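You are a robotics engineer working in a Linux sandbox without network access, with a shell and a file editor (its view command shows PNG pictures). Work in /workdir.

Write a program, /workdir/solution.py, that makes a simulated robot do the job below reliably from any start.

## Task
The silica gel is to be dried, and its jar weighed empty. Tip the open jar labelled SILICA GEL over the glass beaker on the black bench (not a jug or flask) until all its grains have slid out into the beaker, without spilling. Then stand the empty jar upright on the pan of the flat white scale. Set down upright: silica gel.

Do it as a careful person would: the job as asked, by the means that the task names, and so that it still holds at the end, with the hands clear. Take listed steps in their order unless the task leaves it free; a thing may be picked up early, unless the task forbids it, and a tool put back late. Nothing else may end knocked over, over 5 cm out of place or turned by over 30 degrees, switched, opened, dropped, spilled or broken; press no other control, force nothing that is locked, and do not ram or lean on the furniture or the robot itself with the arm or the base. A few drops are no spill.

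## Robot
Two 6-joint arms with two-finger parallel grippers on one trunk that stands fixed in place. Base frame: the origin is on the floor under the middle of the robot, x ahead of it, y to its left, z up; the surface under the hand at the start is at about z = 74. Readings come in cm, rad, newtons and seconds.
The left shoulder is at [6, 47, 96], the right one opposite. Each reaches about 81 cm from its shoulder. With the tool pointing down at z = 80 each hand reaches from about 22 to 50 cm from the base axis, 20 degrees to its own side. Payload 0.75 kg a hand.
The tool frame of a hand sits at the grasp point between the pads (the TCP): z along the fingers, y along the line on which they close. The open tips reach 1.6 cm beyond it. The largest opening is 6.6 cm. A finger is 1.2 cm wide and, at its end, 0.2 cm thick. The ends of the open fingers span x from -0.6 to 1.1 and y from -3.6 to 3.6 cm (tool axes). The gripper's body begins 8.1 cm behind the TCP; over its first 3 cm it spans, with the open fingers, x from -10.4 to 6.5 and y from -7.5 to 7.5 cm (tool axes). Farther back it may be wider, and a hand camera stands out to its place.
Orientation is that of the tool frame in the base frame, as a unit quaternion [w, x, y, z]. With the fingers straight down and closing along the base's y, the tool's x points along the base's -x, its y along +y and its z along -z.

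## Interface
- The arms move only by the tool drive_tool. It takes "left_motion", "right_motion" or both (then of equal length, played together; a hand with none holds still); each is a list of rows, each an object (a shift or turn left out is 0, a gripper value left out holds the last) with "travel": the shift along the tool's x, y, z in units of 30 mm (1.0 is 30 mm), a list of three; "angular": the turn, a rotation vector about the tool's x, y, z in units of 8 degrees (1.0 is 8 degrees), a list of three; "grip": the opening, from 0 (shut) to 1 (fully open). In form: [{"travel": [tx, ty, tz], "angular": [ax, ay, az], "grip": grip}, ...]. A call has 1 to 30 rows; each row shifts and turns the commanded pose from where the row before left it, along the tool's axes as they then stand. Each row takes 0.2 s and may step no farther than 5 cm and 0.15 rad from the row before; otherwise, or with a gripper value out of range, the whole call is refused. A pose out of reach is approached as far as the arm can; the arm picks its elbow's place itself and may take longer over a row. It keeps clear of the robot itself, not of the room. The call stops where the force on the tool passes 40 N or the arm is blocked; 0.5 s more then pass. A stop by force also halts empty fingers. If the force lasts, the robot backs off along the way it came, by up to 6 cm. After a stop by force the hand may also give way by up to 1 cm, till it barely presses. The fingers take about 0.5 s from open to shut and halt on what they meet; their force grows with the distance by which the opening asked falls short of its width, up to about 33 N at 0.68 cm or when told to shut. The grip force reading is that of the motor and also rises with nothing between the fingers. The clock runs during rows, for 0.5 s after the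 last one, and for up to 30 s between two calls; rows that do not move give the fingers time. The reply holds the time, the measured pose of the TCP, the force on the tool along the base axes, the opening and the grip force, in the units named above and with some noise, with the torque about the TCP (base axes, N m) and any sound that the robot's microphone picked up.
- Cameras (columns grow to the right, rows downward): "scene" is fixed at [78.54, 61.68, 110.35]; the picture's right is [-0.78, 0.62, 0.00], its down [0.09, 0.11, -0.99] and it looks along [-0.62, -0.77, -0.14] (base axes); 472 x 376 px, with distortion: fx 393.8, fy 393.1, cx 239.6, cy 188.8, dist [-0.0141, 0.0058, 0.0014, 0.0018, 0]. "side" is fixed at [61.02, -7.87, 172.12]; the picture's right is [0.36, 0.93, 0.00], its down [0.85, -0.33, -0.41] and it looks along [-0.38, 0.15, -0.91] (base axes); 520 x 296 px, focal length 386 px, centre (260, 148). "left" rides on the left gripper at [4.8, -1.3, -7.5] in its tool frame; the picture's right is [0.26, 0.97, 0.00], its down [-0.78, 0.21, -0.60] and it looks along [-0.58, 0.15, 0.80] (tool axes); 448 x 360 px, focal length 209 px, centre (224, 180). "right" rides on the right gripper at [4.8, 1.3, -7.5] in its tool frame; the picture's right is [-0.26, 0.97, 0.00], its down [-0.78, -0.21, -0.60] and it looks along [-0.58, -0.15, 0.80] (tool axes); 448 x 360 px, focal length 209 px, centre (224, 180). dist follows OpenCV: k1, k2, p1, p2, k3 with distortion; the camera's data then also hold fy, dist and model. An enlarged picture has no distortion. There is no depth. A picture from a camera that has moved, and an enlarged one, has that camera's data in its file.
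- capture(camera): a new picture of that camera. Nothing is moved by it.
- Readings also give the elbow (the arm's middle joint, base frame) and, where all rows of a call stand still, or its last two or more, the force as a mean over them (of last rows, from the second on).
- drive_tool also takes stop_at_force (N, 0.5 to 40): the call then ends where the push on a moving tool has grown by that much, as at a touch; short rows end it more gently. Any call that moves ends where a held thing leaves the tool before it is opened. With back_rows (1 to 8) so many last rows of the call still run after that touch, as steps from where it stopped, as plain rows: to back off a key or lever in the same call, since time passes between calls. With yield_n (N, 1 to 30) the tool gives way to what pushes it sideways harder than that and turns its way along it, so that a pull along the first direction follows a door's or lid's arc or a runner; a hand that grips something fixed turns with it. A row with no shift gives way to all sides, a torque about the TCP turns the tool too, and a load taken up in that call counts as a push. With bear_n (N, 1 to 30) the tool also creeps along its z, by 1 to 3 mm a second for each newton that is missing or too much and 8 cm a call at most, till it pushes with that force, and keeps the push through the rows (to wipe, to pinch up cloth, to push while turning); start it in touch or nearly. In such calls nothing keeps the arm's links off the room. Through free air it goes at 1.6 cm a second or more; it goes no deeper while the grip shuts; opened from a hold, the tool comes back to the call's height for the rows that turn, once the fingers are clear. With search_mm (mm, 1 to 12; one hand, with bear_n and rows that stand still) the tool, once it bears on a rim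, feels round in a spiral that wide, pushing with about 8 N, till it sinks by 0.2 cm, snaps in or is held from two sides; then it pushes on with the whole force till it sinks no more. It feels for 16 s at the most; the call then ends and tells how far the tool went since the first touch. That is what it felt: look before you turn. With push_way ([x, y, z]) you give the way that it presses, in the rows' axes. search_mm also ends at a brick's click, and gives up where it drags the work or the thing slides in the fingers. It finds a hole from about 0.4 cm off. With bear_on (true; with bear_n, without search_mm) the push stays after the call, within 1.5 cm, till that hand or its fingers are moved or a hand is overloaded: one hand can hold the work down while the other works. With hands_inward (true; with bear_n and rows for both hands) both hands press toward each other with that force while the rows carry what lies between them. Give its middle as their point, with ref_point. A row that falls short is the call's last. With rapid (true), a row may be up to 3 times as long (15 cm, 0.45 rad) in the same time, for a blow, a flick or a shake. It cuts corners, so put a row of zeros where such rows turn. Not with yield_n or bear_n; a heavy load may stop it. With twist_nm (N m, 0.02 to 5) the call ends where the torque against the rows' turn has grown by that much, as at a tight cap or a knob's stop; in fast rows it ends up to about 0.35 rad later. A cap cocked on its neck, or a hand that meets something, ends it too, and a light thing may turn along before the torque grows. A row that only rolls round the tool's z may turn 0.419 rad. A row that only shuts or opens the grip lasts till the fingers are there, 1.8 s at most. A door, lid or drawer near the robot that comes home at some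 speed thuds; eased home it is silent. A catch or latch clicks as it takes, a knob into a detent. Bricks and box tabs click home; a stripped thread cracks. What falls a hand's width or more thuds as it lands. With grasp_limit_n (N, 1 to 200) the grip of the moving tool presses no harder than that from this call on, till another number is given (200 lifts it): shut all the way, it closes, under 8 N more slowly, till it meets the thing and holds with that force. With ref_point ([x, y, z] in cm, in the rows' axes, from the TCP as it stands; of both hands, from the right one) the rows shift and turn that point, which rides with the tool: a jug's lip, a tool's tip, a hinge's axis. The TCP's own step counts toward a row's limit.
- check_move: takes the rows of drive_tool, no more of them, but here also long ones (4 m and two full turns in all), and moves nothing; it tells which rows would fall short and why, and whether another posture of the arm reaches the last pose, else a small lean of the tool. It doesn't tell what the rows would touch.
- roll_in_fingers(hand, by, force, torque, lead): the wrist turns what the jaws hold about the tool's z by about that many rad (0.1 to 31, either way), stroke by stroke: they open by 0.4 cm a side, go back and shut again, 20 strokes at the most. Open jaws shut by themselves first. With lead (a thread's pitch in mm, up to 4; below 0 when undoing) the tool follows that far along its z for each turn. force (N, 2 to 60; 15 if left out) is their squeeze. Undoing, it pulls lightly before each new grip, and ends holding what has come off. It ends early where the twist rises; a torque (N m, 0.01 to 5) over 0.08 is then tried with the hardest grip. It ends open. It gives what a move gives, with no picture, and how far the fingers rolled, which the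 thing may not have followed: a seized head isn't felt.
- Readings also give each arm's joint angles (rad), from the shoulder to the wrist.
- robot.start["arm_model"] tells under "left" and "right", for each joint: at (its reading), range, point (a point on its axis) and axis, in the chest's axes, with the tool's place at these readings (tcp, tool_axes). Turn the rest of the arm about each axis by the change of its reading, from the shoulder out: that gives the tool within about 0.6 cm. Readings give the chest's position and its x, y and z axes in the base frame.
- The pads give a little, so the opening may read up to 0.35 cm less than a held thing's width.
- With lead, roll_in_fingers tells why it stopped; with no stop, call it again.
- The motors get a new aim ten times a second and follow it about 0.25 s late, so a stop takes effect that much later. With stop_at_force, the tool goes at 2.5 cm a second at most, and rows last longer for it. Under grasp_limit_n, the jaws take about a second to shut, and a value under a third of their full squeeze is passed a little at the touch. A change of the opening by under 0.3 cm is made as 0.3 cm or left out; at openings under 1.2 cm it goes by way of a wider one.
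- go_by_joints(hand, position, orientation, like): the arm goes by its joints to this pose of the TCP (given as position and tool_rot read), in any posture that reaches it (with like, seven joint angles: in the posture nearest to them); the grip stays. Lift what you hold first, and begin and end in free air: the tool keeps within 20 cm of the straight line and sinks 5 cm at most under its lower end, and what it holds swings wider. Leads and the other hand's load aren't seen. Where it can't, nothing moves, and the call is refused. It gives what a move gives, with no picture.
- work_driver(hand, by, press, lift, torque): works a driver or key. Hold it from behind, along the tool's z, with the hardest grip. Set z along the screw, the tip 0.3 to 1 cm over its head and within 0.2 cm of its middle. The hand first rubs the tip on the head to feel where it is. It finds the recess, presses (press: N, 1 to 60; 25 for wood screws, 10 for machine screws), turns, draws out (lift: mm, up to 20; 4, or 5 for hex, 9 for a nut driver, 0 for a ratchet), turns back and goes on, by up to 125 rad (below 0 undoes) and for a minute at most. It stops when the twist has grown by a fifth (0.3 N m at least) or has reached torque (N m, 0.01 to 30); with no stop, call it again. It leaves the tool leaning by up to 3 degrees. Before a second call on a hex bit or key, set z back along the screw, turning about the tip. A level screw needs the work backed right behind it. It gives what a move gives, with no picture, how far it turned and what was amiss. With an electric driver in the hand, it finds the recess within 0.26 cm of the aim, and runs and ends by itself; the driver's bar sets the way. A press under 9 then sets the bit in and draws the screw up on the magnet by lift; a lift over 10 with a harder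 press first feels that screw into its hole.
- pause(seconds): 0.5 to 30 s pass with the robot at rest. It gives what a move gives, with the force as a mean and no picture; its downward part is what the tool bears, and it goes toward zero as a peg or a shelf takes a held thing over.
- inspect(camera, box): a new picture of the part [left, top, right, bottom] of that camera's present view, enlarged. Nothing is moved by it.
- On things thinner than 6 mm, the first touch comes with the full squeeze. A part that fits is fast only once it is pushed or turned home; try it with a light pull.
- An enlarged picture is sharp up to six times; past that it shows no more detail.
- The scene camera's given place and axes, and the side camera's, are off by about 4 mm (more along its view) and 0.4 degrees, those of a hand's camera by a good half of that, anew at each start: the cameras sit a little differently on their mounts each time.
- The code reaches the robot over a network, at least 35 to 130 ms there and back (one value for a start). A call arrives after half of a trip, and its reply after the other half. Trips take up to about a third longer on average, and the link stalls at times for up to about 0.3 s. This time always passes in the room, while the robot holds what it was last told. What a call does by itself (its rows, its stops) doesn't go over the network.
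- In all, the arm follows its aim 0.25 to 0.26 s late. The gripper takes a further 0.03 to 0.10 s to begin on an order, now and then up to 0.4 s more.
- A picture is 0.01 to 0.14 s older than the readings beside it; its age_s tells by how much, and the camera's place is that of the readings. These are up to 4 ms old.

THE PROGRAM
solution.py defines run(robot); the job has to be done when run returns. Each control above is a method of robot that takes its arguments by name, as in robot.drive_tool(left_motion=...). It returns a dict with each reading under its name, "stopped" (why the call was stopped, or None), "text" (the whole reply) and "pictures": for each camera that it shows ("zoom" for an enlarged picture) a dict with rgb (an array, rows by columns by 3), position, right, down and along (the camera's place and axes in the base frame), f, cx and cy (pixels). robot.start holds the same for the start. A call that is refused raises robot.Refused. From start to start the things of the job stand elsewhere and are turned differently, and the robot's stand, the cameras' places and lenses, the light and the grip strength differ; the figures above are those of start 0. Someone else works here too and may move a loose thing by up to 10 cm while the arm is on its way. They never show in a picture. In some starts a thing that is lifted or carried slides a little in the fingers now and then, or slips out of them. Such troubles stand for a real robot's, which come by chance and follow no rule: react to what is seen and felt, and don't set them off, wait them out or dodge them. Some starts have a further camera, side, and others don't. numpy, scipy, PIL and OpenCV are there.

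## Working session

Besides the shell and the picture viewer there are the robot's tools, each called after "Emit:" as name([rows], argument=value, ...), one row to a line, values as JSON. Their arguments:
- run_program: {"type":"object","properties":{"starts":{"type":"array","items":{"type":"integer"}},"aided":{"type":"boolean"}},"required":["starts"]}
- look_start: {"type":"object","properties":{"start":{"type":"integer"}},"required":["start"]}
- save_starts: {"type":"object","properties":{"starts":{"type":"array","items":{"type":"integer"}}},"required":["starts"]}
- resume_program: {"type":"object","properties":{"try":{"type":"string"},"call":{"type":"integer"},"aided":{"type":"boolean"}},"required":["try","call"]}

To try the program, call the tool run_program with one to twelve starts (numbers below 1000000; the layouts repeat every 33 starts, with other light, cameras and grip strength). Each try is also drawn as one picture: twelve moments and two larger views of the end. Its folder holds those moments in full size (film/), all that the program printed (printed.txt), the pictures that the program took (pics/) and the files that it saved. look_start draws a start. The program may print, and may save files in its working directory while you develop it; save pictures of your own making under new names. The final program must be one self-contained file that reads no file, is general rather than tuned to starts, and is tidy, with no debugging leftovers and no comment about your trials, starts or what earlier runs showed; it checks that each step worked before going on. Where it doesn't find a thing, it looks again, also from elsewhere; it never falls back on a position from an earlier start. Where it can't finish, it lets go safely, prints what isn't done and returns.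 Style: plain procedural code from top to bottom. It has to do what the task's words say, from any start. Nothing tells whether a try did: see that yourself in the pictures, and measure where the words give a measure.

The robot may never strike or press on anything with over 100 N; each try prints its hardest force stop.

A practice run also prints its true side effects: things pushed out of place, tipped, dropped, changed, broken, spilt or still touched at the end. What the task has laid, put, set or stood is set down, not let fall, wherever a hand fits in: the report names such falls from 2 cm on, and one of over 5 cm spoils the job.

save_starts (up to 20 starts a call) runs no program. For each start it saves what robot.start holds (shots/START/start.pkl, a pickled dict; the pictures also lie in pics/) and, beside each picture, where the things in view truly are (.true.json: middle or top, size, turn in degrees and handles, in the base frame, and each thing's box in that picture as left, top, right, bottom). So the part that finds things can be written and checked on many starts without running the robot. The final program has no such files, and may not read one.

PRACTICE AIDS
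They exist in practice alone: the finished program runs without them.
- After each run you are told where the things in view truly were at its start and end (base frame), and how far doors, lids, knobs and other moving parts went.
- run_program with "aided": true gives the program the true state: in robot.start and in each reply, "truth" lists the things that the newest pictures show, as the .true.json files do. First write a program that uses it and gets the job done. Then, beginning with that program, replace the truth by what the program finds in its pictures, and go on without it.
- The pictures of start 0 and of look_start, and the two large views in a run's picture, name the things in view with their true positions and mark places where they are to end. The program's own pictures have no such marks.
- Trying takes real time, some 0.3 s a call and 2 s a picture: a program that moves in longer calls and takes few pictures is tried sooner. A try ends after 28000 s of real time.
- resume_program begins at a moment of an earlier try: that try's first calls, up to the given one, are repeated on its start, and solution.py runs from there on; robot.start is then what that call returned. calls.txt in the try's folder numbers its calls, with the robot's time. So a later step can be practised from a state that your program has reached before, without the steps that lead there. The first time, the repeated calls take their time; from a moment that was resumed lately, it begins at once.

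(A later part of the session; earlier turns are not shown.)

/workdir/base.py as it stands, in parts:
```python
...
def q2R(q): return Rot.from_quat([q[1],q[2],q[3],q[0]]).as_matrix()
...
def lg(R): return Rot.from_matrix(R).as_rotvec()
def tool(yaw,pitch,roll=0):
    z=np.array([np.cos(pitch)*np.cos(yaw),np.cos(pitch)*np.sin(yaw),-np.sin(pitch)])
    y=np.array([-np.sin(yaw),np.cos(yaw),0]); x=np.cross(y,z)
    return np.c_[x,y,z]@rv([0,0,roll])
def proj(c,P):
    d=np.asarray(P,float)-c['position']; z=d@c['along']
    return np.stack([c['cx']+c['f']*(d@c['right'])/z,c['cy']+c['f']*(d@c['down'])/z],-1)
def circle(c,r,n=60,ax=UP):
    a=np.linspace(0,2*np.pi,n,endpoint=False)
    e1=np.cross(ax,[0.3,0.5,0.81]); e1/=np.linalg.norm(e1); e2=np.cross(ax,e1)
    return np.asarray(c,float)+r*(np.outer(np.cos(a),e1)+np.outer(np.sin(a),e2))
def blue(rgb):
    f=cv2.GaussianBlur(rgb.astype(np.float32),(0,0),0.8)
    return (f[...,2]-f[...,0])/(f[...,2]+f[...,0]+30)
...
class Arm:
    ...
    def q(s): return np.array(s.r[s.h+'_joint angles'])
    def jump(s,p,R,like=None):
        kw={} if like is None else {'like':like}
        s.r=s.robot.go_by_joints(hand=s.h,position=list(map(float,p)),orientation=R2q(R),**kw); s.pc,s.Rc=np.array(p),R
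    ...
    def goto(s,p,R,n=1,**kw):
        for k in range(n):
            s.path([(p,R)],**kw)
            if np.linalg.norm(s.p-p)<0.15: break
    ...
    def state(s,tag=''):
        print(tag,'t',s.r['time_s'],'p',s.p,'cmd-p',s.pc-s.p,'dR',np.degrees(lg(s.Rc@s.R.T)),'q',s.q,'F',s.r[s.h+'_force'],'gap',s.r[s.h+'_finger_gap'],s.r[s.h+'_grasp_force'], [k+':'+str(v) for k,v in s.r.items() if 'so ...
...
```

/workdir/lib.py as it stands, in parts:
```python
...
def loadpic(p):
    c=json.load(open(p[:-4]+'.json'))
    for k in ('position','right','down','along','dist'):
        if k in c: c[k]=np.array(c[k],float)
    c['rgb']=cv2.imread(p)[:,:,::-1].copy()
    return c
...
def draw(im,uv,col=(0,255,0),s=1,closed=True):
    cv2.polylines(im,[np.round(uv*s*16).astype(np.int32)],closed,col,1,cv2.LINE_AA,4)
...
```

View /workdir/v/a.png

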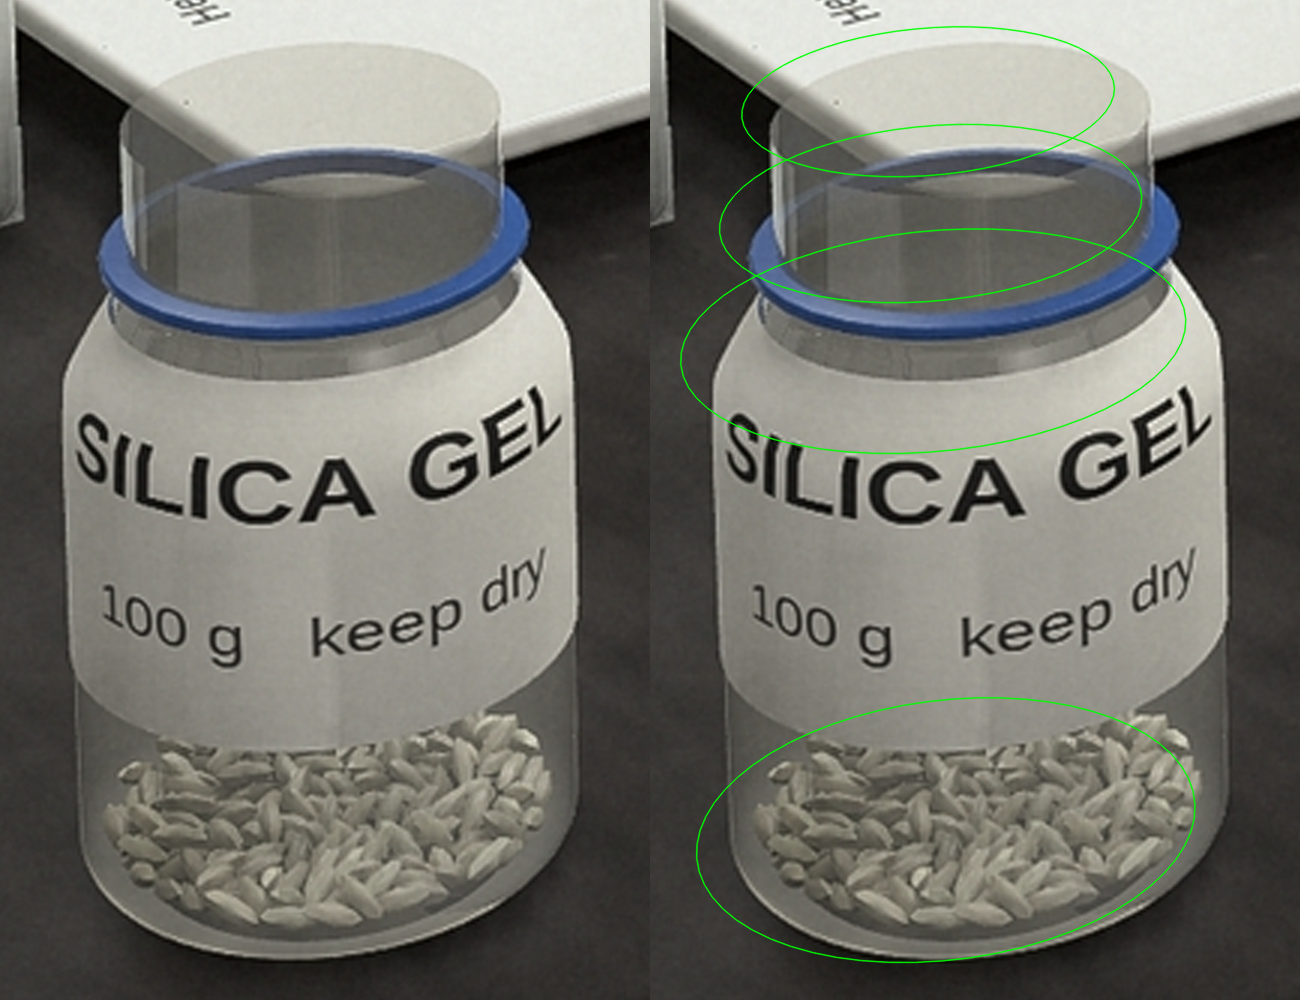

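```bash
cd /workdir; ls runs/004_start0/pics runs/004_start0/; cat runs/004_start0/calls.txt; python3 - <<'E'
from lib import *
from base import blue
f=sorted(glob.glob('runs/004_start0/pics/*left.png'))[-1]
c=loadpic(f)
b=blue(c['rgb']); print(f,b.max())
im=c['rgb'][:,:,::-1].copy()
draw(im,proj(c,circle([48.4,5,81.7],2.5)))
o=np.hstack([im,cv2.cvtColor(np.clip(128+b*400,0,255).astype(np.uint8),cv2.COLOR_GRAY2BGR)])
cv2.imwrite('v/a.png',cv2.resize(o,None,fx=1.3,fy=1.3))
E
```

```text
runs/004_start0/:
calls.txt
film
film.png
pics
printed.txt
solution.py

runs/004_start0/pics:
000_left.json
000_left.png
000_right.json
000_right.png
000_scene.json
000_scene.png
000_side.json
000_side.png
005_left.json
005_left.png
1 3.4 s go_by_joints
2 6.1 s drive_tool
3 6.9 s drive_tool
4 6.9 s capture
runs/004_start0/pics/005_left.png 0.15396342
```

View /workdir/v/a.png

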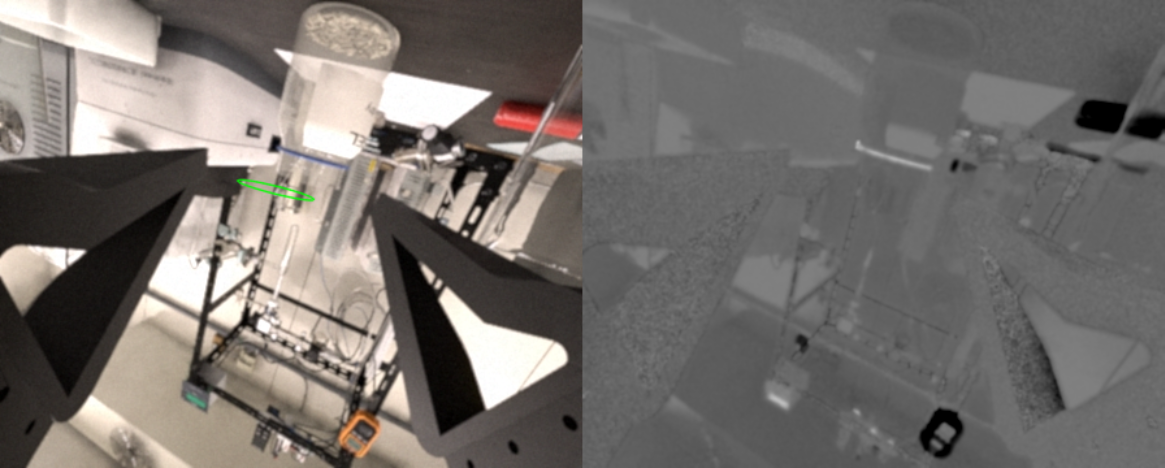

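```bash
cd /workdir; cat > exp2.py <<'E'
def run(robot):
    s=robot.start
    log=[]
    rng=np.random.default_rng(1)
    A=Arm(robot,'left')
    def shot():
        c=robot.capture(camera='left')['pictures']['left']
        log.append(dict(c=c,p=A.p,R=A.R,q=A.q,F=A.r['left_force'],T=A.r['left_wrist_torque'],pc=A.pc,Rc=A.Rc))
    shot()
    first=True
    for (x,y,z,dy,pit,roll) in [(42,12,104,0,70,0),(46,4,100,0,55,0),(46,4,100,20,55,0),(40,10,98,20,40,0),(40,10,95,35,25,0),(40,10,95,15,25,0),(40,10,95,0,25,0),
        (48,2,95,0,25,0),(48,2,95,15,25,0),(44,20,95,0,25,0),(44,20,97,0,25,-45),(44,20,97,0,25,-90),(44,20,97,0,20,-130),(44,20,97,0,15,-165),(44,20,97,0,35,-165),(44,20,97,0,35,-90),(44,20,97,0,35,0),
        (44,20,97,0,25,45),(44,20,97,0,25,90),(44,20,97,0,20,130),(44,20,97,0,15,165),(44,20,97,0,35,90),(44,20,97,0,35,0),(44,28,97,0,45,0),(44,28,97,-25,45,0),(36,22,100,0,60,0),(36,22,100,25,60,0),(36,10,100,25,60,0),(36,10,100,0,80,0),(42,12,104,0,70,0)]:
        R=tool(np.arctan2(y-47,x-6)+np.radians(dy),np.radians(pit),np.radians(roll)); p=np.array([x,y,z],float)
        if first: A.jump(p,R,like=[0.7,0.3,0,1.8,0,0.5,0]); first=False
        else: A.goto(p,R,step=3,turn=0.14)
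        A.state(); shot()
    pickle.dump(dict(log=log,start=s),open('log.pkl','wb'))
E
cat base.py exp2.py > solution.py
```

```text
(no output)
```

Emit:
run_program(starts=[0,33,66], aided=true)

```text
start 0: the program ran to its end; ended at 39 s after 61 calls; force stops 0; side effects: none; picture: runs/005_start0/film.png
truly, at the start (base frame, cm): silica gel jar middle [48.4, 5.0, 78.6], turned 152.0 degrees; lab beaker middle [44.8, 18.5, 78.7], turned 144.0 degrees; bench scale pan top [32.3, -17.0, 75.8], turned -90.0 degrees; bench scale middle [30.5, -17.0, 74.9], turned -90.0 degrees; bench scale tare button middle [21.9, -22.5, 75.9], slid to -0.0 (shut 0.0, open 0.2); lab thermometer middle [21.0, 30.0, 74.5], turned -90.0 degrees; soapy water tray middle [47.8, -20.0, 76.1], turned -90.0 degrees
truly, at the end (base frame, cm): silica gel jar middle [48.4, 5.0, 78.6], turned 152.0 degrees; lab beaker middle [44.8, 18.5, 78.7], turned 144.0 degrees; bench scale pan top [32.3, -17.0, 75.8], turned -90.0 degrees; bench scale middle [30.5, -17.0, 74.9], turned -90.0 degrees; bench scale tare button middle [21.9, -22.5, 75.9], slid to -0.0 (shut 0.0, open 0.2); soapy water tray middle [47.8, -20.0, 76.1], turned -90.0 degrees
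truly, parts that move: bench scale tare button slides from 0 (shut) to 2 (open) mm: -0 at the start, -0 to -0 on the way, -0 at the end; ultrasonic cleaner start key slides from 0 (shut) to 2 (open) mm: -0 at the start, -0 to -0 on the way, -0 at the end; ultrasonic cleaner lid turns from 0 (shut) to 100 (open) degrees: -0 at the start, -0 to -0 on the way, -0 at the end; front organiser lid turns from 0 (shut) to 100 (open) degrees: -0 at the start, -0 to -0 on the way, -0 at the end; spare valve knob turns from 0 (shut) to 180 (open) degrees: -0 at the start, -0 to -0 on the way, -0 at the end; second organiser lid turns from 0 (shut) to 100 (open) degrees: -0 at the start, -0 to -0 on the way, -0 at the end; third organiser lid turns from 0 (shut) to 100 (open) degrees: -0 at the start, -0 to -0 on the way, -0 at the end
0.0 []
 t 18.4 p [43.   19.15 94.93] cmd-p [12.1  -3.71 14.31] dR [ 54.86 -43.89 -48.71] q [ 0.71  0.06  0.    2.3  -2.63  0.33  3.05] F [0.9, -0.1, -9.9] gap 6.6 0.0 []
 t 19.6 p [42.75 20.56 94.65] cmd-p [13.35 -4.27 16.66] dR [ 60.03 -45.22 -50.78] q [ 0.64  0.02  0.    2.3  -2.99  0.17  3.09] F [-0.3, -0.8, -10.3] gap 6.6 0.1 []
 t 21.2 p [43.71 21.57 95.53] cmd-p [13.64 -5.84 18.13] dR [ 73.01 -57.64 -63.28] q [ 0.6   0.02  0.    2.34 -3.07  0.3   2.66] F [5.9, -5.6, -0.3] gap 6.6 0.2 []
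 t 22.4 p [44.   21.88 95.71] cmd-p [13.64 -7.72 19.42] dR [103.92 -87.31 -85.69] q [ 0.59  0.02  0.    2.34 -3.07  0.32  2.33] F [3.7, -4.0, 2.1] gap 6.6 0.1 []
 t 24.2 p [44.34 22.31 95.79] cmd-p [ 13.3  -10.03  20.63] dR [-93.43  88.32  74.7 ] q [ 0.59  0.04  0.    2.37 -3.05  0.45  1.67] F [2.2, -1.7, 6.0] gap 6.6 0.1 []
 t 25.8 p [44.36 22.75 94.86] cmd-p [ 12.94 -12.78  22.77] dR [-56.22  65.9   46.51] q [ 0.59  0.09  0.    2.41 -3.05  0.6   1.07] F [2.4, -1.0, 6.7] gap 6.6 0.0 []
 t 27.7 p [41.65 21.86 90.84] cmd-p [ 15.29 -14.64  28.93] dR [-57.23  64.41  47.76] q [ 0.62  0.07  0.    2.36 -3.08  0.21  1.5 ] F [-0.4, 3.4, -9.6] gap 6.6 0.1 []
 t 30.7 p [36.51 17.73 91.18] cmd-p [ 22.78 -12.37  34.75] dR [-56.65  65.31  47.81] q [ 0.85  0.04  0.    2.42 -2.56  0.33  2.71] F [7.5, -6.7, -3.3] gap 6.6 0.1 []
 t 32.5 p [ 32.79  13.58 103.24] cmd-p [33.99  2.05 28.51] dR [-57.18  64.94  48.57] q [ 1.09 -0.13  0.    2.   -0.68  0.72  1.01] F [2.0, 0.4, -7.6] gap 6.6 0.0 []
 t 34.5 p [ 41.61   9.67 121.  ] cmd-p [36.38 20.38  4.51] dR [-56.52  65.71  47.45] q [ 0.77  0.1   0.    1.15  0.1   1.09 -0.13] F [-10.1, 8.3, -11.0] gap 6.6 0.1 []
 t 36.0 p [ 50.35  15.53 123.78] cmd-p [ 22.03  26.85 -19.27] dR [-50.45  76.36  45.8 ] q [ 0.56  0.55  0.    0.24  0.17  1.69 -0.17] F [-5.1, 3.2, -3.5] gap 6.6 0.0 []
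 t 36.8 p [ 50.9   16.23 124.37] cmd-p [  7.13  32.62 -43.64] dR [-29.2  100.46  61.9 ] q [ 0.54  0.56  0.    0.22  0.17  1.69 -0.17] F [-0.4, -1.5, 1.3] gap 6.6 0.0 []
 t 37.6 p [ 51.78  15.74 121.85] cmd-p [ -8.65  26.88 -65.49] dR [-12.01 114.46  69.41] q [ 0.54  0.59  0.    0.24  0.17  1.69 -0.17] F [6.2, -5.2, 0.3] gap 6.6 0.0 []
 t 38.4 p [ 51.7   15.82 122.44] cmd-p [-24.35  21.06 -87.93] dR [-18.47 137.97  43.07] q [ 0.54  0.58  0.    0.25  0.17  1.67 -0.17] F [7.6, -5.0, 2.3] gap 6.6 0.1 []
 t 39.2 p [ 51.74  15.84 122.21] cmd-p [ -34.09   17.22 -106.14] dR [-16.99 152.23  26.26] q [ 0.54  0.57  0.    0.26  0.17  1.67 -0.17] F [9.3, -6.2, 4.4] gap 6.6 0.0 []

start 33: the program ran to its end; ended at 45 s after 61 calls; force stops 0; side effects: none; picture: runs/005_start33/film.png
truly, at the start (base frame, cm): silica gel jar middle [48.4, 5.0, 78.6], turned 153.0 degrees; lab beaker middle [44.8, 18.5, 78.7], turned 144.0 degrees; bench scale pan top [32.3, -17.0, 75.8], turned -90.0 degrees; bench scale middle [30.5, -17.0, 74.9], turned -90.0 degrees; bench scale tare button middle [21.9, -22.5, 75.9], slid to -0.0 (shut 0.0, open 0.2); lab thermometer middle [21.0, 30.0, 74.5], turned -90.0 degrees; soapy water tray middle [47.8, -20.0, 76.1], turned -90.0 degrees
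truly, at the end (base frame, cm): silica gel jar middle [48.4, 5.0, 78.6], turned 153.0 degrees; lab beaker middle [44.8, 18.5, 78.7], turned 144.0 degrees; bench scale pan top [32.3, -17.0, 75.8], turned -90.0 degrees; bench scale middle [30.5, -17.0, 74.9], turned -90.0 degrees; bench scale tare button middle [21.9, -22.5, 75.9], slid to -0.0 (shut 0.0, open 0.2); soapy water tray middle [47.8, -20.0, 76.1], turned -90.0 degrees
truly, parts that move: bench scale tare button slides from 0 (shut) to 2 (open) mm: -0 at the start, -0 to -0 on the way, -0 at the end; ultrasonic cleaner start key slides from 0 (shut) to 2 (open) mm: -0 at the start, -0 to -0 on the way, -0 at the end; ultrasonic cleaner lid turns from 0 (shut) to 100 (open) degrees: -0 at the start, -0 to -0 on the way, -0 at the end; front organiser lid turns from 0 (shut) to 100 (open) degrees: -0 at the start, -0 to -0 on the way, -0 at the end; spare valve knob turns from 0 (shut) to 180 (open) degrees: -0 at the start, -0 to -0 on the way, -0 at the end; second organiser lid turns from 0 (shut) to 100 (open) degrees: -0 at the start, -0 to -0 on the way, -0 at the end; third organiser lid turns from 0 (shut) to 100 (open) degrees: -0 at the start, -0 to -0 on the way, -0 at the end
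 t 21.6 p [43.   19.14 94.72] cmd-p [ 3.82  4.46 15.82] dR [ 55.44 -44.62 -48.19] q [ 0.71  0.06  0.    2.3  -2.67  0.33  3.07] F [1.0, 0.0, -9.8] gap 6.59 0.1 []
 t 23.0 p [42.88 20.55 94.61] cmd-p [ 4.94  3.91 18.21] dR [ 61.16 -45.85 -50.37] q [ 0.64  0.02  0.    2.3  -2.98  0.18  3.09] F [2.5, -4.0, -9.0] gap 6.59 0.1 []
 t 24.7 p [43.5  21.77 95.01] cmd-p [ 5.44  2.14 20.2 ] dR [ 73.68 -58.   -63.77] q [ 0.6   0.02  0.    2.34 -3.05  0.3   2.64] F [8.8, -6.1, -2.7] gap 6.59 0.1 []
 t 26.1 p [43.91 21.97 95.46] cmd-p [ 5.53  0.17 21.74] dR [106.79 -90.21 -87.6 ] q [ 0.59  0.02  0.    2.35 -3.07  0.33  2.4 ] F [5.0, -4.0, 0.5] gap 6.59 0.2 []
 t 28.1 p [44.08 22.61 95.57] cmd-p [ 5.45 -2.44 23.17] dR [-88.8   84.69  71.24] q [ 0.59  0.03  0.    2.38 -3.05  0.44  1.71] F [2.6, -0.9, 6.8] gap 6.59 0.1 []
 t 30.4 p [43.66 23.   94.14] cmd-p [ 5.79 -5.44 26.03] dR [-56.51  65.39  46.99] q [ 0.59  0.1   0.    2.45 -3.07  0.66  0.96] F [1.8, -0.9, 6.0] gap 6.59 0.1 []
 t 32.1 p [40.62 21.28 90.36] cmd-p [ 9.17 -6.72 32.67] dR [-57.4   64.02  48.5 ] q [ 0.66  0.07  0.    2.38 -2.97  0.24  1.42] F [-0.7, 0.6, -9.3] gap 6.59 0.0 []
 t 35.3 p [35.19 16.15 91.47] cmd-p [17.98 -2.87 38.2 ] dR [-57.43  64.51  48.39] q [ 0.93  0.04  0.    2.4  -2.31  0.35  2.52] F [7.0, -7.3, -5.0] gap 6.59 0.0 []
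 t 37.3 p [ 31.95  11.3  105.83] cmd-p [30.03 13.83 29.37] dR [-57.68  64.48  47.79] q [ 1.15 -0.1   0.    1.89 -0.68  0.81  1.03] F [-0.2, 3.2, -5.8] gap 6.59 0.1 []
 t 39.6 p [ 43.86   7.84 125.44] cmd-p [30.17 33.99  0.93] dR [-56.92  65.14  47.39] q [ 0.76  0.34  0.    0.63  0.11  1.38 -0.12] F [-14.2, 12.6, -16.6] gap 6.59 0.0 []
 t 40.8 p [ 46.48   9.   124.82] cmd-p [ 19.69  46.99 -23.89] dR [-47.    81.66  45.73] q [ 0.7   0.5   0.    0.34  0.14  1.55 -0.13] F [8.7, -9.5, 9.6] gap 6.59 0.2 []
 t 41.9 p [ 46.94   9.07 124.65] cmd-p [  8.75  59.92 -48.54] dR [-19.71 109.93  62.19] q [ 0.7   0.53  0.    0.3   0.14  1.57 -0.12] F [10.8, -9.6, 7.3] gap 6.59 0.0 []
 t 43.2 p [ 46.5    9.64 126.22] cmd-p [ -1.75  60.28 -74.76] dR [  3.06 132.45  67.65] q [ 0.7   0.52  0.    0.26  0.13  1.59 -0.12] F [-5.6, 4.9, -4.5] gap 6.59 0.1 []
 t 44.2 p [ 46.83   9.44 124.86] cmd-p [-12.58  60.84 -99.62] dR [ -0.78 162.89  39.04] q [ 0.7   0.55  0.    0.24  0.13  1.61 -0.12] F [-2.4, 1.7, -2.3] gap 6.59 0.0 []
 t 45.2 p [ 46.81   9.47 125.1 ] cmd-p [ -17.39   63.37 -120.72] dR [  -5.31 -175.55  -15.06] q [ 0.7   0.55  0.    0.24  0.13  1.61 -0.12] F [-2.5, 2.2, -2.0] gap 6.59 0.1 []

start 66: the program ran to its end; ended at 41 s after 61 calls; force stops 0; side effects: none; picture: runs/005_start66/film.png
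truly, at the start (base frame, cm): silica gel jar middle [48.4, 5.0, 78.6], turned 153.0 degrees; lab beaker middle [44.8, 18.5, 78.7], turned 144.0 degrees; bench scale pan top [32.3, -17.0, 75.8], turned -90.0 degrees; bench scale middle [30.5, -17.0, 74.9], turned -90.0 degrees; bench scale tare button middle [21.9, -22.5, 75.9], slid to -0.0 (shut 0.0, open 0.2); soapy water tray middle [47.8, -20.0, 76.1], turned -90.0 degrees; lab thermometer middle [21.0, 30.0, 74.5], turned -90.0 degrees; slit foam collar middle [66.5, -18.6, 90.7]; foam pad middle [66.2, -18.4, 88.2]
truly, at the end (base frame, cm): silica gel jar middle [48.4, 5.0, 78.6], turned 153.0 degrees; lab beaker middle [44.8, 18.5, 78.7], turned 144.0 degrees; bench scale pan top [32.3, -17.0, 75.8], turned -90.0 degrees; bench scale middle [30.5, -17.0, 74.9], turned -90.0 degrees; bench scale tare button middle [21.9, -22.5, 75.9], slid to -0.0 (shut 0.0, open 0.2); soapy water tray middle [47.8, -20.0, 76.1], turned -90.0 degrees; slit foam collar middle [66.5, -18.6, 90.7]; foam pad middle [66.2, -18.4, 88.2]
truly, parts that move: bench scale tare button slides from 0 (shut) to 2 (open) mm: -0 at the start, -0 to -0 on the way, -0 at the end; ultrasonic cleaner start key slides from 0 (shut) to 2 (open) mm: -0 at the start, -0 to -0 on the way, -0 at the end; ultrasonic cleaner lid turns from 0 (shut) to 100 (open) degrees: -0 at the start, -0 to -0 on the way, -0 at the end; front organiser lid turns from 0 (shut) to 100 (open) degrees: -0 at the start, -0 to -0 on the way, -0 at the end; spare valve knob turns from 0 (shut) to 180 (open) degrees: -0 at the start, -0 to -0 on the way, -0 at the end; second organiser lid turns from 0 (shut) to 100 (open) degrees: -0 at the start, -0 to -0 on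 the way, -0 at the end; third organiser lid turns from 0 (shut) to 100 (open) degrees: -0 at the start, -0 to -0 on the way, -0 at the end
 gap 6.6 0.1 []
 t 19.4 p [42.92 19.4  94.73] cmd-p [12.27 -3.75 14.52] dR [ 48.49 -40.43 -44.24] q [ 0.7   0.06  0.    2.32 -2.73  0.34  3.06] F [-1.1, 0.6, -10.3] gap 6.6 0.0 []
 t 20.6 p [43.12 20.63 94.74] cmd-p [13.15 -4.38 16.78] dR [ 54.29 -40.76 -46.65] q [ 0.64  0.02  0.    2.29 -2.92  0.18  3.03] F [-0.3, -1.0, -10.3] gap 6.6 0.1 []
 t 22.1 p [43.92 21.33 95.59] cmd-p [13.23 -5.71 18.19] dR [ 69.49 -55.92 -61.17] q [ 0.61  0.02  0.    2.32 -3.06  0.28  2.72] F [7.6, -6.4, -1.0] gap 6.6 0.1 []
 t 23.6 p [44.25 21.59 95.98] cmd-p [12.98 -7.3  19.21] dR [ 99.75 -84.71 -82.38] q [ 0.6   0.02  0.    2.32 -3.06  0.32  2.3 ] F [4.3, -4.4, -2.6] gap 6.6 0.1 []
 t 25.3 p [44.47 22.08 96.47] cmd-p [12.51 -9.38 19.74] dR [-96.89  92.48  76.83] q [ 0.59  0.02  0.    2.36 -3.07  0.42  1.69] F [0.7, -2.8, 6.6] gap 6.6 0.0 []
 t 27.0 p [44.73 22.32 95.65] cmd-p [ 11.78 -11.7   21.09] dR [-59.86  70.21  48.57] q [ 0.58  0.07  0.    2.39 -3.07  0.56  1.08] F [-0.1, -2.0, 5.9] gap 6.6 0.1 []
 t 28.5 p [43.2  22.36 92.06] cmd-p [ 12.58 -14.06  26.03] dR [-63.6   71.04  49.8 ] q [ 0.59  0.07  0.    2.33 -3.05  0.22  1.41] F [1.3, 0.7, -10.5] gap 6.6 0.2 []
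 t 31.6 p [39.   19.87 90.9 ] cmd-p [ 17.58 -13.93  32.13] dR [-63.61  72.4   49.21] q [ 0.73  0.06  0.    2.42 -2.85  0.33  2.92] F [6.3, -3.4, 1.8] gap 6.6 0.1 []
 t 33.4 p [32.81 16.8  98.92] cmd-p [28.77 -2.73 30.21] dR [-64.22  71.55  50.23] q [ 1.04 -0.16  0.    2.19 -0.78  0.58  1.12] F [2.2, -0.8, -7.5] gap 6.6 0.1 []
 t 35.3 p [ 35.35   9.3  113.9 ] cmd-p [37.42 15.97 13.31] dR [-63.9   72.33  48.95] q [ 0.92 -0.09  0.    1.61 -0.02  0.81  0.02] F [-8.1, 8.4, -7.0] gap 6.6 0.0 []
 t 37.3 p [ 45.34  13.48 123.85] cmd-p [ 28.08  24.49 -10.54] dR [-61.78  75.91  48.16] q [ 0.69  0.51  0.    0.27  0.03  1.79 -0.02] F [-3.9, 3.4, -3.8] gap 6.6 0.0 []
 t 38.2 p [ 45.71  13.73 124.48] cmd-p [ 18.37  32.76 -35.02] dR [-44.21  95.87  64.19] q [ 0.68  0.52  0.    0.23  0.04  1.79 -0.02] F [0.5, -1.6, 1.3] gap 6.6 0.1 []
 t 39.0 p [ 46.34  13.42 122.89] cmd-p [  8.03  29.34 -57.91] dR [-31.54 106.09  72.75] q [ 0.68  0.55  0.    0.24  0.04  1.79 -0.02] F [6.7, -6.4, 1.4] gap 6.6 0.0 []
 t 39.9 p [ 46.44  13.41 122.58] cmd-p [ -2.41  25.93 -80.49] dR [-41.02 120.52  48.18] q [ 0.68  0.54  0.    0.26  0.04  1.79 -0.02] F [8.1, -7.4, 5.0] gap 6.6 0.1 []
 t 41.0 p [ 46.47  13.42 122.58] cmd-p [ -6.88  24.51 -99.07] dR [-43.48 128.46  35.1 ] q [ 0.68  0.53  0.    0.28  0.04  1.78 -0.03] F [7.5, -7.3, 5.0] gap 6.6 0.0 []
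```

```bash
cd /workdir; head -17 runs/005_start0/printed.txt | cut -c1-150; ls runs/005_start0
```

```text
 t 1.6 p [ 41.8   11.92 103.77] cmd-p [0.2  0.08 0.23] dR [-0.37 -0.6  -0.2 ] q [0.78 0.26 0.   1.33 0.   1.21 0.01] F [0.6, -1.3, 5.8] gap 6.6 0.0 []
 t 3.0 p [46.01  4.42 99.21] cmd-p [ 0.19 -0.34  1.02] dR [-1.34 -1.31 -0.24] q [ 0.81  0.42  0.    1.32  0.    0.81 -0.01] F [-11.4, 12.6, -2.1] gap 
 t 4.3 p [ 46.13   3.92 100.09] cmd-p [ 0.06 -0.26  0.93] dR [-0.5  -0.65  0.21] q [ 0.9   0.44  0.    1.27 -0.31  0.87  0.56] F [-10.7, 14.8, -4.4] g
 t 5.5 p [40.38  9.88 97.1 ] cmd-p [-0.32 -0.14  1.83] dR [-1.3  -1.81 -0.66] q [ 0.97  0.16  0.    1.91 -0.94  0.47  1.23] F [7.9, -11.0, -2.7] gap 6
 t 6.8 p [39.78  9.96 96.57] cmd-p [-0.1  -0.1   0.26] dR [ 0.24 -0.72  0.09] q [ 1.12  0.25  0.    2.   -1.66  0.79  2.16] F [1.0, -2.0, 5.3] gap 6.6
 t 8.1 p [39.79  9.78 93.65] cmd-p [0.11 0.12 1.61] dR [-1.63 -1.2  -0.1 ] q [ 0.98  0.22  0.    2.14 -2.19  0.48  2.43] F [5.7, -11.1, -6.2] gap 6.6 
 t 9.1 p [39.87  9.8  95.03] cmd-p [0.24 0.32 1.58] dR [-1.72 -0.62 -0.94] q [ 0.84  0.17  0.    2.19 -3.05  0.35  3.06] F [7.2, -9.2, -6.8] gap 6.6 0
 t 9.9 p [39.86  9.83 95.01] cmd-p [ 8.38 -7.51  1.57] dR [-2.05  0.14 -1.08] q [ 0.84  0.17  0.    2.19 -3.06  0.35  3.06] F [6.6, -10.4, -7.4] gap 6
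 t 11.3 p [47.98  2.59 95.57] cmd-p [ 8.4 -8.1  1. ] dR [-1.92  0.73 -1.03] q [ 0.92  0.46  0.    1.69 -1.93  0.35  2.1 ] F [-7.0, 11.8, 3.3] gap 6.6 
 t 13.1 p [43.83 19.37 94.75] cmd-p [ 8.57 -7.47  1.25] dR [-3.11  0.3  -1.01] q [ 0.64  0.08  0.    2.31 -3.06  0.36  3.07] F [8.5, -8.3, -4.0] gap 6
 t 14.0 p [43.76 19.51 94.74] cmd-p [ 8.81 -6.98  3.51] dR [-37.28  24.26  18.1 ] q [ 0.64  0.08  0.    2.31 -3.07  0.36  3.07] F [8.5, -8.7, -4.1] ga
 t 14.9 p [43.74 19.63 94.79] cmd-p [ 9.07 -6.61  5.72] dR [-101.96   70.45   54.74] q [ 0.65  0.07  0.    2.31 -3.    0.36  3.06] F [5.3, -3.3, -9.4]
 t 15.8 p [43.49 19.38 94.83] cmd-p [ 9.58 -5.99  7.89] dR [ 77.1  -48.67 -43.27] q [ 0.67  0.07  0.    2.31 -2.92  0.36  3.06] F [7.6, -3.1, -5.6] ga
 t 16.6 p [43.34 19.34 94.77] cmd-p [10.24 -5.33 10.12] dR [-40.11  35.12  19.11] q [ 0.68  0.07  0.    2.31 -2.87  0.36  3.06] F [2.5, -0.6, -9.8] ga
 t 17.6 p [43.14 19.23 94.88] cmd-p [11.1  -4.56 12.24] dR [ 98.68 -87.34 -82.45] q [ 0.7   0.06  0.    2.31 -2.75  0.34  3.08] F [0.3, 0.7, -9.6] gap
 t 18.4 p [43.   19.15 94.93] cmd-p [12.1  -3.71 14.31] dR [ 54.86 -43.89 -48.71] q [ 0.71  0.06  0.    2.3  -2.63  0.33  3.05] F [0.9, -0.1, -9.9] ga
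 t 19.6 p [42.75 20.56 94.65] cmd-p [13.35 -4.27 16.66] dR [ 60.03 -45.22 -50.78] q [ 0.64  0.02  0.    2.3  -2.99  0.17  3.09] F [-0.3, -0.8, -10.3] 
calls.txt
film
film.png
log.pkl
pics
printed.txt
solution.py
```

```bash
cd /workdir; cat > kin.py <<'E'
SH={'left':np.array([6,47,96.]),'right':np.array([6,-47,96.])}
SG={'left':-1,'right':1}
L1,L2,L3,E0=np.hypot(30,6),30.0,19.97,np.arctan2(30,6)
CT=np.array([[0,0,1.],[0,1,0],[-1,0,0]])
def Rx(a): c,s=np.cos(a),np.sin(a); return np.array([[1,0,0],[0,c,-s],[0,s,c]])
def Ry(a): c,s=np.cos(a),np.sin(a); return np.array([[c,0,s],[0,1,0],[-s,0,c]])
def Rz(a): c,s=np.cos(a),np.sin(a); return np.array([[c,-s,0],[s,c,0],[0,0,1]])
def fk(h,q):
    g=SG[h]; A=Rz(g*q[0]); F=A@Ry(q[1]+q[2]-np.pi/2)
    R=F@Rx(g*q[3])@Ry(q[4])@Rx(g*q[5])@CT
    return SH[h]+L1*(A@Ry(q[1]-E0))[:,0]+L2*F[:,0]+L3*R[:,2],R
def ik(h,p,R):
    g=SG[h]; w=p-L3*R[:,2]-SH[h]; r=np.hypot(w[0],w[1]); d=np.linalg.norm(w)
    if d>L1+L2-0.01: return None
    az=np.arctan2(w[1],w[0]); e1=np.arctan2(w[2],r)+np.arccos((L1*L1+d*d-L2*L2)/(2*L1*d))
    f=-np.arctan2(w[2]-L1*np.sin(e1),r-L1*np.cos(e1))
    M=(Rz(az)@Ry(f)).T@R@CT.T
    q4=np.arctan(M[1,0]/-M[2,0]) if abs(M[2,0])>1e-9 else 0.
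    N=Rx(-q4)@M; q5=np.arctan2(-N[2,0],N[0,0]); K=Ry(-q5)@N; q6=np.arctan2(K[2,1],K[1,1])
    return np.array([g*az,E0-e1,f+np.pi/2-(E0-e1),g*q4,q5,g*q6])
def q7(q): return [float(x) for x in (q[0],q[1],0,q[2],q[3],q[4],q[5])]
def q6(q): return np.delete(np.array(q),2)
E
python3 - <<'E'
exec(open('base.py').read()); exec(open('kin.py').read())
L=pickle.load(open('runs/005_start0/log.pkl','rb'))
for l in L['log'][:8]:
    p,R=fk('left',q6(l['q'])); print(p-l['p'],np.degrees(lg(R@l['R'].T)),ik('left',l['p'],l['R']),q6(l['q']))
s=L['start']; p,R=fk('right',q6(s['right_joint angles'])); print(p-s['right_position'],np.degrees(lg(R@q2R(s['right_tool_rot']).T)))
E
cat > exp2.py <<'E'
def run(robot):
    s=robot.start
    log=[]
    A=Arm(robot,'left')
    def shot(qc):
        c=robot.capture(camera='left')['pictures']['left']
        log.append(dict(c=c,p=A.p,R=A.R,q=A.q,F=A.r['left_force'],T=A.r['left_wrist_torque'],qc=qc,t=A.r['time_s']))
    shot(q6(A.q))
    for (x,y,z,dy,pit,roll) in [(42,12,104,0,70,0),(46,4,100,0,55,0),(46,4,100,20,55,0),(40,10,98,0,40,0),(40,10,95,0,25,0),(40,10,95,15,25,0),(40,10,92,30,25,0),(40,10,92,-20,25,0),
        (48,2,92,0,25,0),(48,2,95,15,15,0),(44,20,95,0,25,0),(44,20,97,0,25,-45),(44,20,97,0,25,-90),(44,20,97,0,20,-130),(44,20,97,0,15,-165),(44,20,97,0,35,-165),(44,20,97,0,35,-90),(44,20,97,0,35,0),
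        (44,20,97,0,25,45),(44,20,97,0,25,90),(44,20,97,0,20,130),(44,20,97,0,15,165),(44,20,97,0,35,90),(44,20,97,0,35,0),(44,28,97,0,45,0),(44,28,97,-25,35,0),(36,22,100,0,75,0),(36,22,100,25,75,0),(36,10,100,25,60,0),(36,10,100,0,80,0),(42,12,104,0,70,0)]:
        R=tool(np.arctan2(y-47,x-6)+np.radians(dy),np.radians(pit),np.radians(roll)); p=np.array([x,y,z],float)
        qc=ik('left',p,R)
        try: A.jump(p,R,like=q7(qc))
        except robot.Refused as e: print(e); continue
        shot(qc)
    pickle.dump(dict(log=log,start=s),open('log.pkl','wb'))
E
cat base.py kin.py exp2.py > solution.py
```

```text
[ 0.06 -0.   -0.  ] [0.09 0.04 0.11] [1.05 0.24 1.18 0.   1.73 1.05] [1.05 0.25 1.18 0.   1.73 1.05]
[ 0.04 -0.02 -0.08] [ 0.11  0.09 -0.03] [0.78 0.26 1.34 0.   1.21 0.01] [0.78 0.26 1.33 0.   1.21 0.01]
[0.03 0.05 0.01] [0.05 0.07 0.02] [ 0.82  0.42  1.32  0.    0.81 -0.01] [ 0.81  0.42  1.32  0.    0.81 -0.01]
[-0.02 -0.05 -0.02] [ 0.06  0.05 -0.04] [ 0.9   0.44  1.27 -0.31  0.86  0.56] [ 0.9   0.44  1.27 -0.31  0.87  0.56]
[ 0.02 -0.06  0.06] [ 0.05 -0.02 -0.02] [ 0.97  0.16  1.91 -0.94  0.47  1.23] [ 0.97  0.16  1.91 -0.94  0.47  1.23]
[ 0.   -0.08  0.02] [ 0.05 -0.02  0.06] [ 1.12  0.25  2.01  1.48 -0.79 -0.97] [ 1.12  0.25  2.   -1.66  0.79  2.16]
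[ 0.02 -0.   -0.03] [0.05 0.   0.05] [ 0.98  0.22  2.14  0.95 -0.48 -0.71] [ 0.98  0.22  2.14 -2.19  0.48  2.43]
[ 0.04 -0.03  0.03] [ 0.   -0.02  0.01] [ 0.85  0.17  2.19  0.09 -0.36 -0.08] [ 0.84  0.17  2.19 -3.05  0.35  3.06]
[ 0.03  0.06 -0.03] [ 0.01 -0.02  0.06]
```

Emit:
run_program(starts=[0,33,66])

```text
start 0: the program ran to its end; ended at 50 s after 63 calls; force stops 0; side effects: none; picture: runs/006_start0/film.png
truly, at the start (base frame, cm): silica gel jar middle [48.4, 5.0, 78.6], turned 152.0 degrees; lab beaker middle [44.8, 18.5, 78.7], turned 144.0 degrees; bench scale pan top [32.3, -17.0, 75.8], turned -90.0 degrees; bench scale middle [30.5, -17.0, 74.9], turned -90.0 degrees; bench scale tare button middle [21.9, -22.5, 75.9], slid to -0.0 (shut 0.0, open 0.2); lab thermometer middle [21.0, 30.0, 74.5], turned -90.0 degrees; soapy water tray middle [47.8, -20.0, 76.1], turned -90.0 degrees
truly, at the end (base frame, cm): silica gel jar middle [48.4, 5.0, 78.6], turned 152.0 degrees; lab beaker middle [44.8, 18.5, 78.7], turned 144.0 degrees; bench scale pan top [32.3, -17.0, 75.8], turned -90.0 degrees; marker pen middle [55.5, 22.5, 74.9], turned -82.0 degrees; bench scale middle [30.5, -17.0, 74.9], turned -90.0 degrees; ultrasonic cleaner start key middle [65.4, -9.3, 81.5], slid to -0.0 (shut 0.0, open 0.2); bench scale tare button middle [21.9, -22.5, 75.9], slid to -0.0 (shut 0.0, open 0.2); lab thermometer middle [21.0, 30.0, 74.5], turned -90.0 degrees; method sheet middle [68.4, 5.4, 74.0], its own corners [[55.7, 14.7, 74.0], [55.5, -3.5, 74.0], [81.2, -3.9, 74.0], [81.4, 14.3, 74.0]], 100% lying open; slit foam collar middle [66.5, -18.7, 90.7]; foam pad middle [66.2, -18.4, 88.2]; soapy water tray middle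 [47.8, -20.0, 76.1], turned -90.0 degrees; ultrasonic cleaner lid middle [66.2, -19.6, 86.7], turned to -0.0 degrees (shut 0.0, open 100.0); spare lead plug middle [68.4, -5.8, 74.8], turned -90.0 degrees; front organiser lid middle [59.7, 47.7, 89.6], turned to -0.0 degrees (shut 0.0, open 100.0); spare valve knob middle [75.3, 13.2, 75.5], turned to -0.0 degrees (shut 0.0, open 180.0)
truly, parts that move: bench scale tare button slides from 0 (shut) to 2 (open) mm: -0 at the start, -0 to -0 on the way, -0 at the end; ultrasonic cleaner start key slides from 0 (shut) to 2 (open) mm: -0 at the start, -0 to -0 on the way, -0 at the end; ultrasonic cleaner lid turns from 0 (shut) to 100 (open) degrees: -0 at the start, -0 to -0 on the way, -0 at the end; front organiser lid turns from 0 (shut) to 100 (open) degrees: -0 at the start, -0 to -0 on the way, -0 at the end; spare valve knob turns from 0 (shut) to 180 (open) degrees: -0 at the start, -0 to -0 on the way, -0 at the end; second organiser lid turns from 0 (shut) to 100 (open) degrees: -0 at the start, -0 to -0 on the way, -0 at the end; third organiser lid turns from 0 (shut) to 100 (open) degrees: -0 at the start, -0 to -0 on the way, -0 at the end; rear organiser lid turns from 0 (shut) to 100 (open) degrees: -0 at the start, -0 to -0 on the way, -0 at the end

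start 33: the program ran to its end; ended at 55 s after 63 calls; force stops 0; side effects: none; picture: runs/006_start33/film.png
truly, at the start (base frame, cm): silica gel jar middle [48.4, 5.0, 78.6], turned 153.0 degrees; lab beaker middle [44.8, 18.5, 78.7], turned 144.0 degrees; bench scale pan top [32.3, -17.0, 75.8], turned -90.0 degrees; bench scale middle [30.5, -17.0, 74.9], turned -90.0 degrees; bench scale tare button middle [21.9, -22.5, 75.9], slid to -0.0 (shut 0.0, open 0.2); lab thermometer middle [21.0, 30.0, 74.5], turned -90.0 degrees; soapy water tray middle [47.8, -20.0, 76.1], turned -90.0 degrees
truly, at the end (base frame, cm): silica gel jar middle [48.4, 5.0, 78.6], turned 153.0 degrees; lab beaker middle [44.8, 18.5, 78.7], turned 144.0 degrees; bench scale pan top [32.3, -17.0, 75.8], turned -90.0 degrees; marker pen middle [55.5, 22.5, 74.9], turned -82.0 degrees; ultrasonic cleaner start key middle [65.4, -9.3, 81.5], slid to -0.0 (shut 0.0, open 0.2); bench scale middle [30.5, -17.0, 74.9], turned -90.0 degrees; bench scale tare button middle [21.9, -22.5, 75.9], slid to -0.0 (shut 0.0, open 0.2); lab thermometer middle [21.0, 30.0, 74.5], turned -90.0 degrees; method sheet middle [68.4, 5.4, 74.0], its own corners [[55.7, 14.7, 74.0], [55.5, -3.5, 74.0], [81.2, -3.9, 74.0], [81.4, 14.3, 74.0]], 100% lying open; slit foam collar middle [66.5, -18.6, 90.7]; foam pad middle [66.2, -18.4, 88.2]; soapy water tray middle [47.8, -20.0, 76.1], turned -90.0 degrees; ultrasonic cleaner lid middle [66.2, -19.6, 86.7], turned to -0.0 degrees (shut 0.0, open 100.0); spare lead plug middle [68.4, -5.8, 74.8], turned -90.0 degrees; front organiser lid middle [59.7, 47.7, 89.6], turned to -0.0 degrees (shut 0.0, open 100.0); spare valve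 knob middle [75.3, 13.2, 75.5], turned to -0.0 degrees (shut 0.0, open 180.0)
truly, parts that move: bench scale tare button slides from 0 (shut) to 2 (open) mm: -0 at the start, -0 to -0 on the way, -0 at the end; ultrasonic cleaner start key slides from 0 (shut) to 2 (open) mm: -0 at the start, -0 to -0 on the way, -0 at the end; ultrasonic cleaner lid turns from 0 (shut) to 100 (open) degrees: -0 at the start, -0 to -0 on the way, -0 at the end; front organiser lid turns from 0 (shut) to 100 (open) degrees: -0 at the start, -0 to -0 on the way, -0 at the end; spare valve knob turns from 0 (shut) to 180 (open) degrees: -0 at the start, -0 to -0 on the way, -0 at the end; second organiser lid turns from 0 (shut) to 100 (open) degrees: -0 at the start, -0 to -0 on the way, -0 at the end; third organiser lid turns from 0 (shut) to 100 (open) degrees: -0 at the start, -0 to -0 on the way, -0 at the end; rear organiser lid turns from 0 (shut) to 100 (open) degrees: -0 at the start, -0 to -0 on the way, -0 at the end

start 66: the program ran to its end; ended at 53 s after 63 calls; force stops 0; side effects: none; picture: runs/006_start66/film.png
truly, at the start (base frame, cm): silica gel jar middle [48.4, 5.0, 78.6], turned 153.0 degrees; lab beaker middle [44.8, 18.5, 78.7], turned 144.0 degrees; bench scale pan top [32.3, -17.0, 75.8], turned -90.0 degrees; bench scale middle [30.5, -17.0, 74.9], turned -90.0 degrees; bench scale tare button middle [21.9, -22.5, 75.9], slid to -0.0 (shut 0.0, open 0.2); soapy water tray middle [47.8, -20.0, 76.1], turned -90.0 degrees; lab thermometer middle [21.0, 30.0, 74.5], turned -90.0 degrees; slit foam collar middle [66.5, -18.6, 90.7]; foam pad middle [66.2, -18.4, 88.2]
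truly, at the end (base frame, cm): silica gel jar middle [48.4, 5.0, 78.6], turned 153.0 degrees; lab beaker middle [44.8, 18.5, 78.7], turned 144.0 degrees; bench scale pan top [32.3, -17.0, 75.8], turned -90.0 degrees; marker pen middle [55.5, 22.5, 74.9], turned -82.0 degrees; bench scale middle [30.5, -17.0, 74.9], turned -90.0 degrees; bench scale tare button middle [21.9, -22.5, 75.9], slid to -0.0 (shut 0.0, open 0.2); ultrasonic cleaner start key middle [65.4, -9.3, 81.5], slid to -0.0 (shut 0.0, open 0.2); lab thermometer middle [21.0, 30.0, 74.5], turned -90.0 degrees; method sheet middle [68.4, 5.4, 74.0], its own corners [[55.7, 14.7, 74.0], [55.5, -3.5, 74.0], [81.2, -3.9, 74.0], [81.4, 14.3, 74.0]], 100% lying open; soapy water tray middle [47.8, -20.0, 76.1], turned -90.0 degrees; slit foam collar middle [66.5, -18.6, 90.7]; foam pad middle [66.2, -18.4, 88.2]; ultrasonic cleaner lid middle [66.2, -19.6, 86.7], turned to -0.0 degrees (shut 0.0, open 100.0); spare lead plug middle [68.4, -5.8, 74.8], turned -90.0 degrees; front organiser lid middle [59.7, 47.7, 89.6], turned to -0.0 degrees (shut 0.0, open 100.0); spare valve knob middle [75.3, 13.2, 75.5], turned to -0.0 degrees (shut 0.0, open 180.0)
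truly, parts that move: bench scale tare button slides from 0 (shut) to 2 (open) mm: -0 at the start, -0 to -0 on the way, -0 at the end; ultrasonic cleaner start key slides from 0 (shut) to 2 (open) mm: -0 at the start, -0 to -0 on the way, -0 at the end; ultrasonic cleaner lid turns from 0 (shut) to 100 (open) degrees: -0 at the start, -0 to -0 on the way, -0 at the end; front organiser lid turns from 0 (shut) to 100 (open) degrees: -0 at the start, -0 to -0 on the way, -0 at the end; spare valve knob turns from 0 (shut) to 180 (open) degrees: -0 at the start, -0 to -0 on the way, -0 at the end; second organiser lid turns from 0 (shut) to 100 (open) degrees: -0 at the start, -0 to -0 on the way, -0 at the end; third organiser lid turns from 0 (shut) to 100 (open) degrees: -0 at the start, -0 to -0 on the way, -0 at the end; rear organiser lid turns from 0 (shut) to 100 (open) degrees: -0 at the start, -0 to -0 on the way, -0 at the end
```

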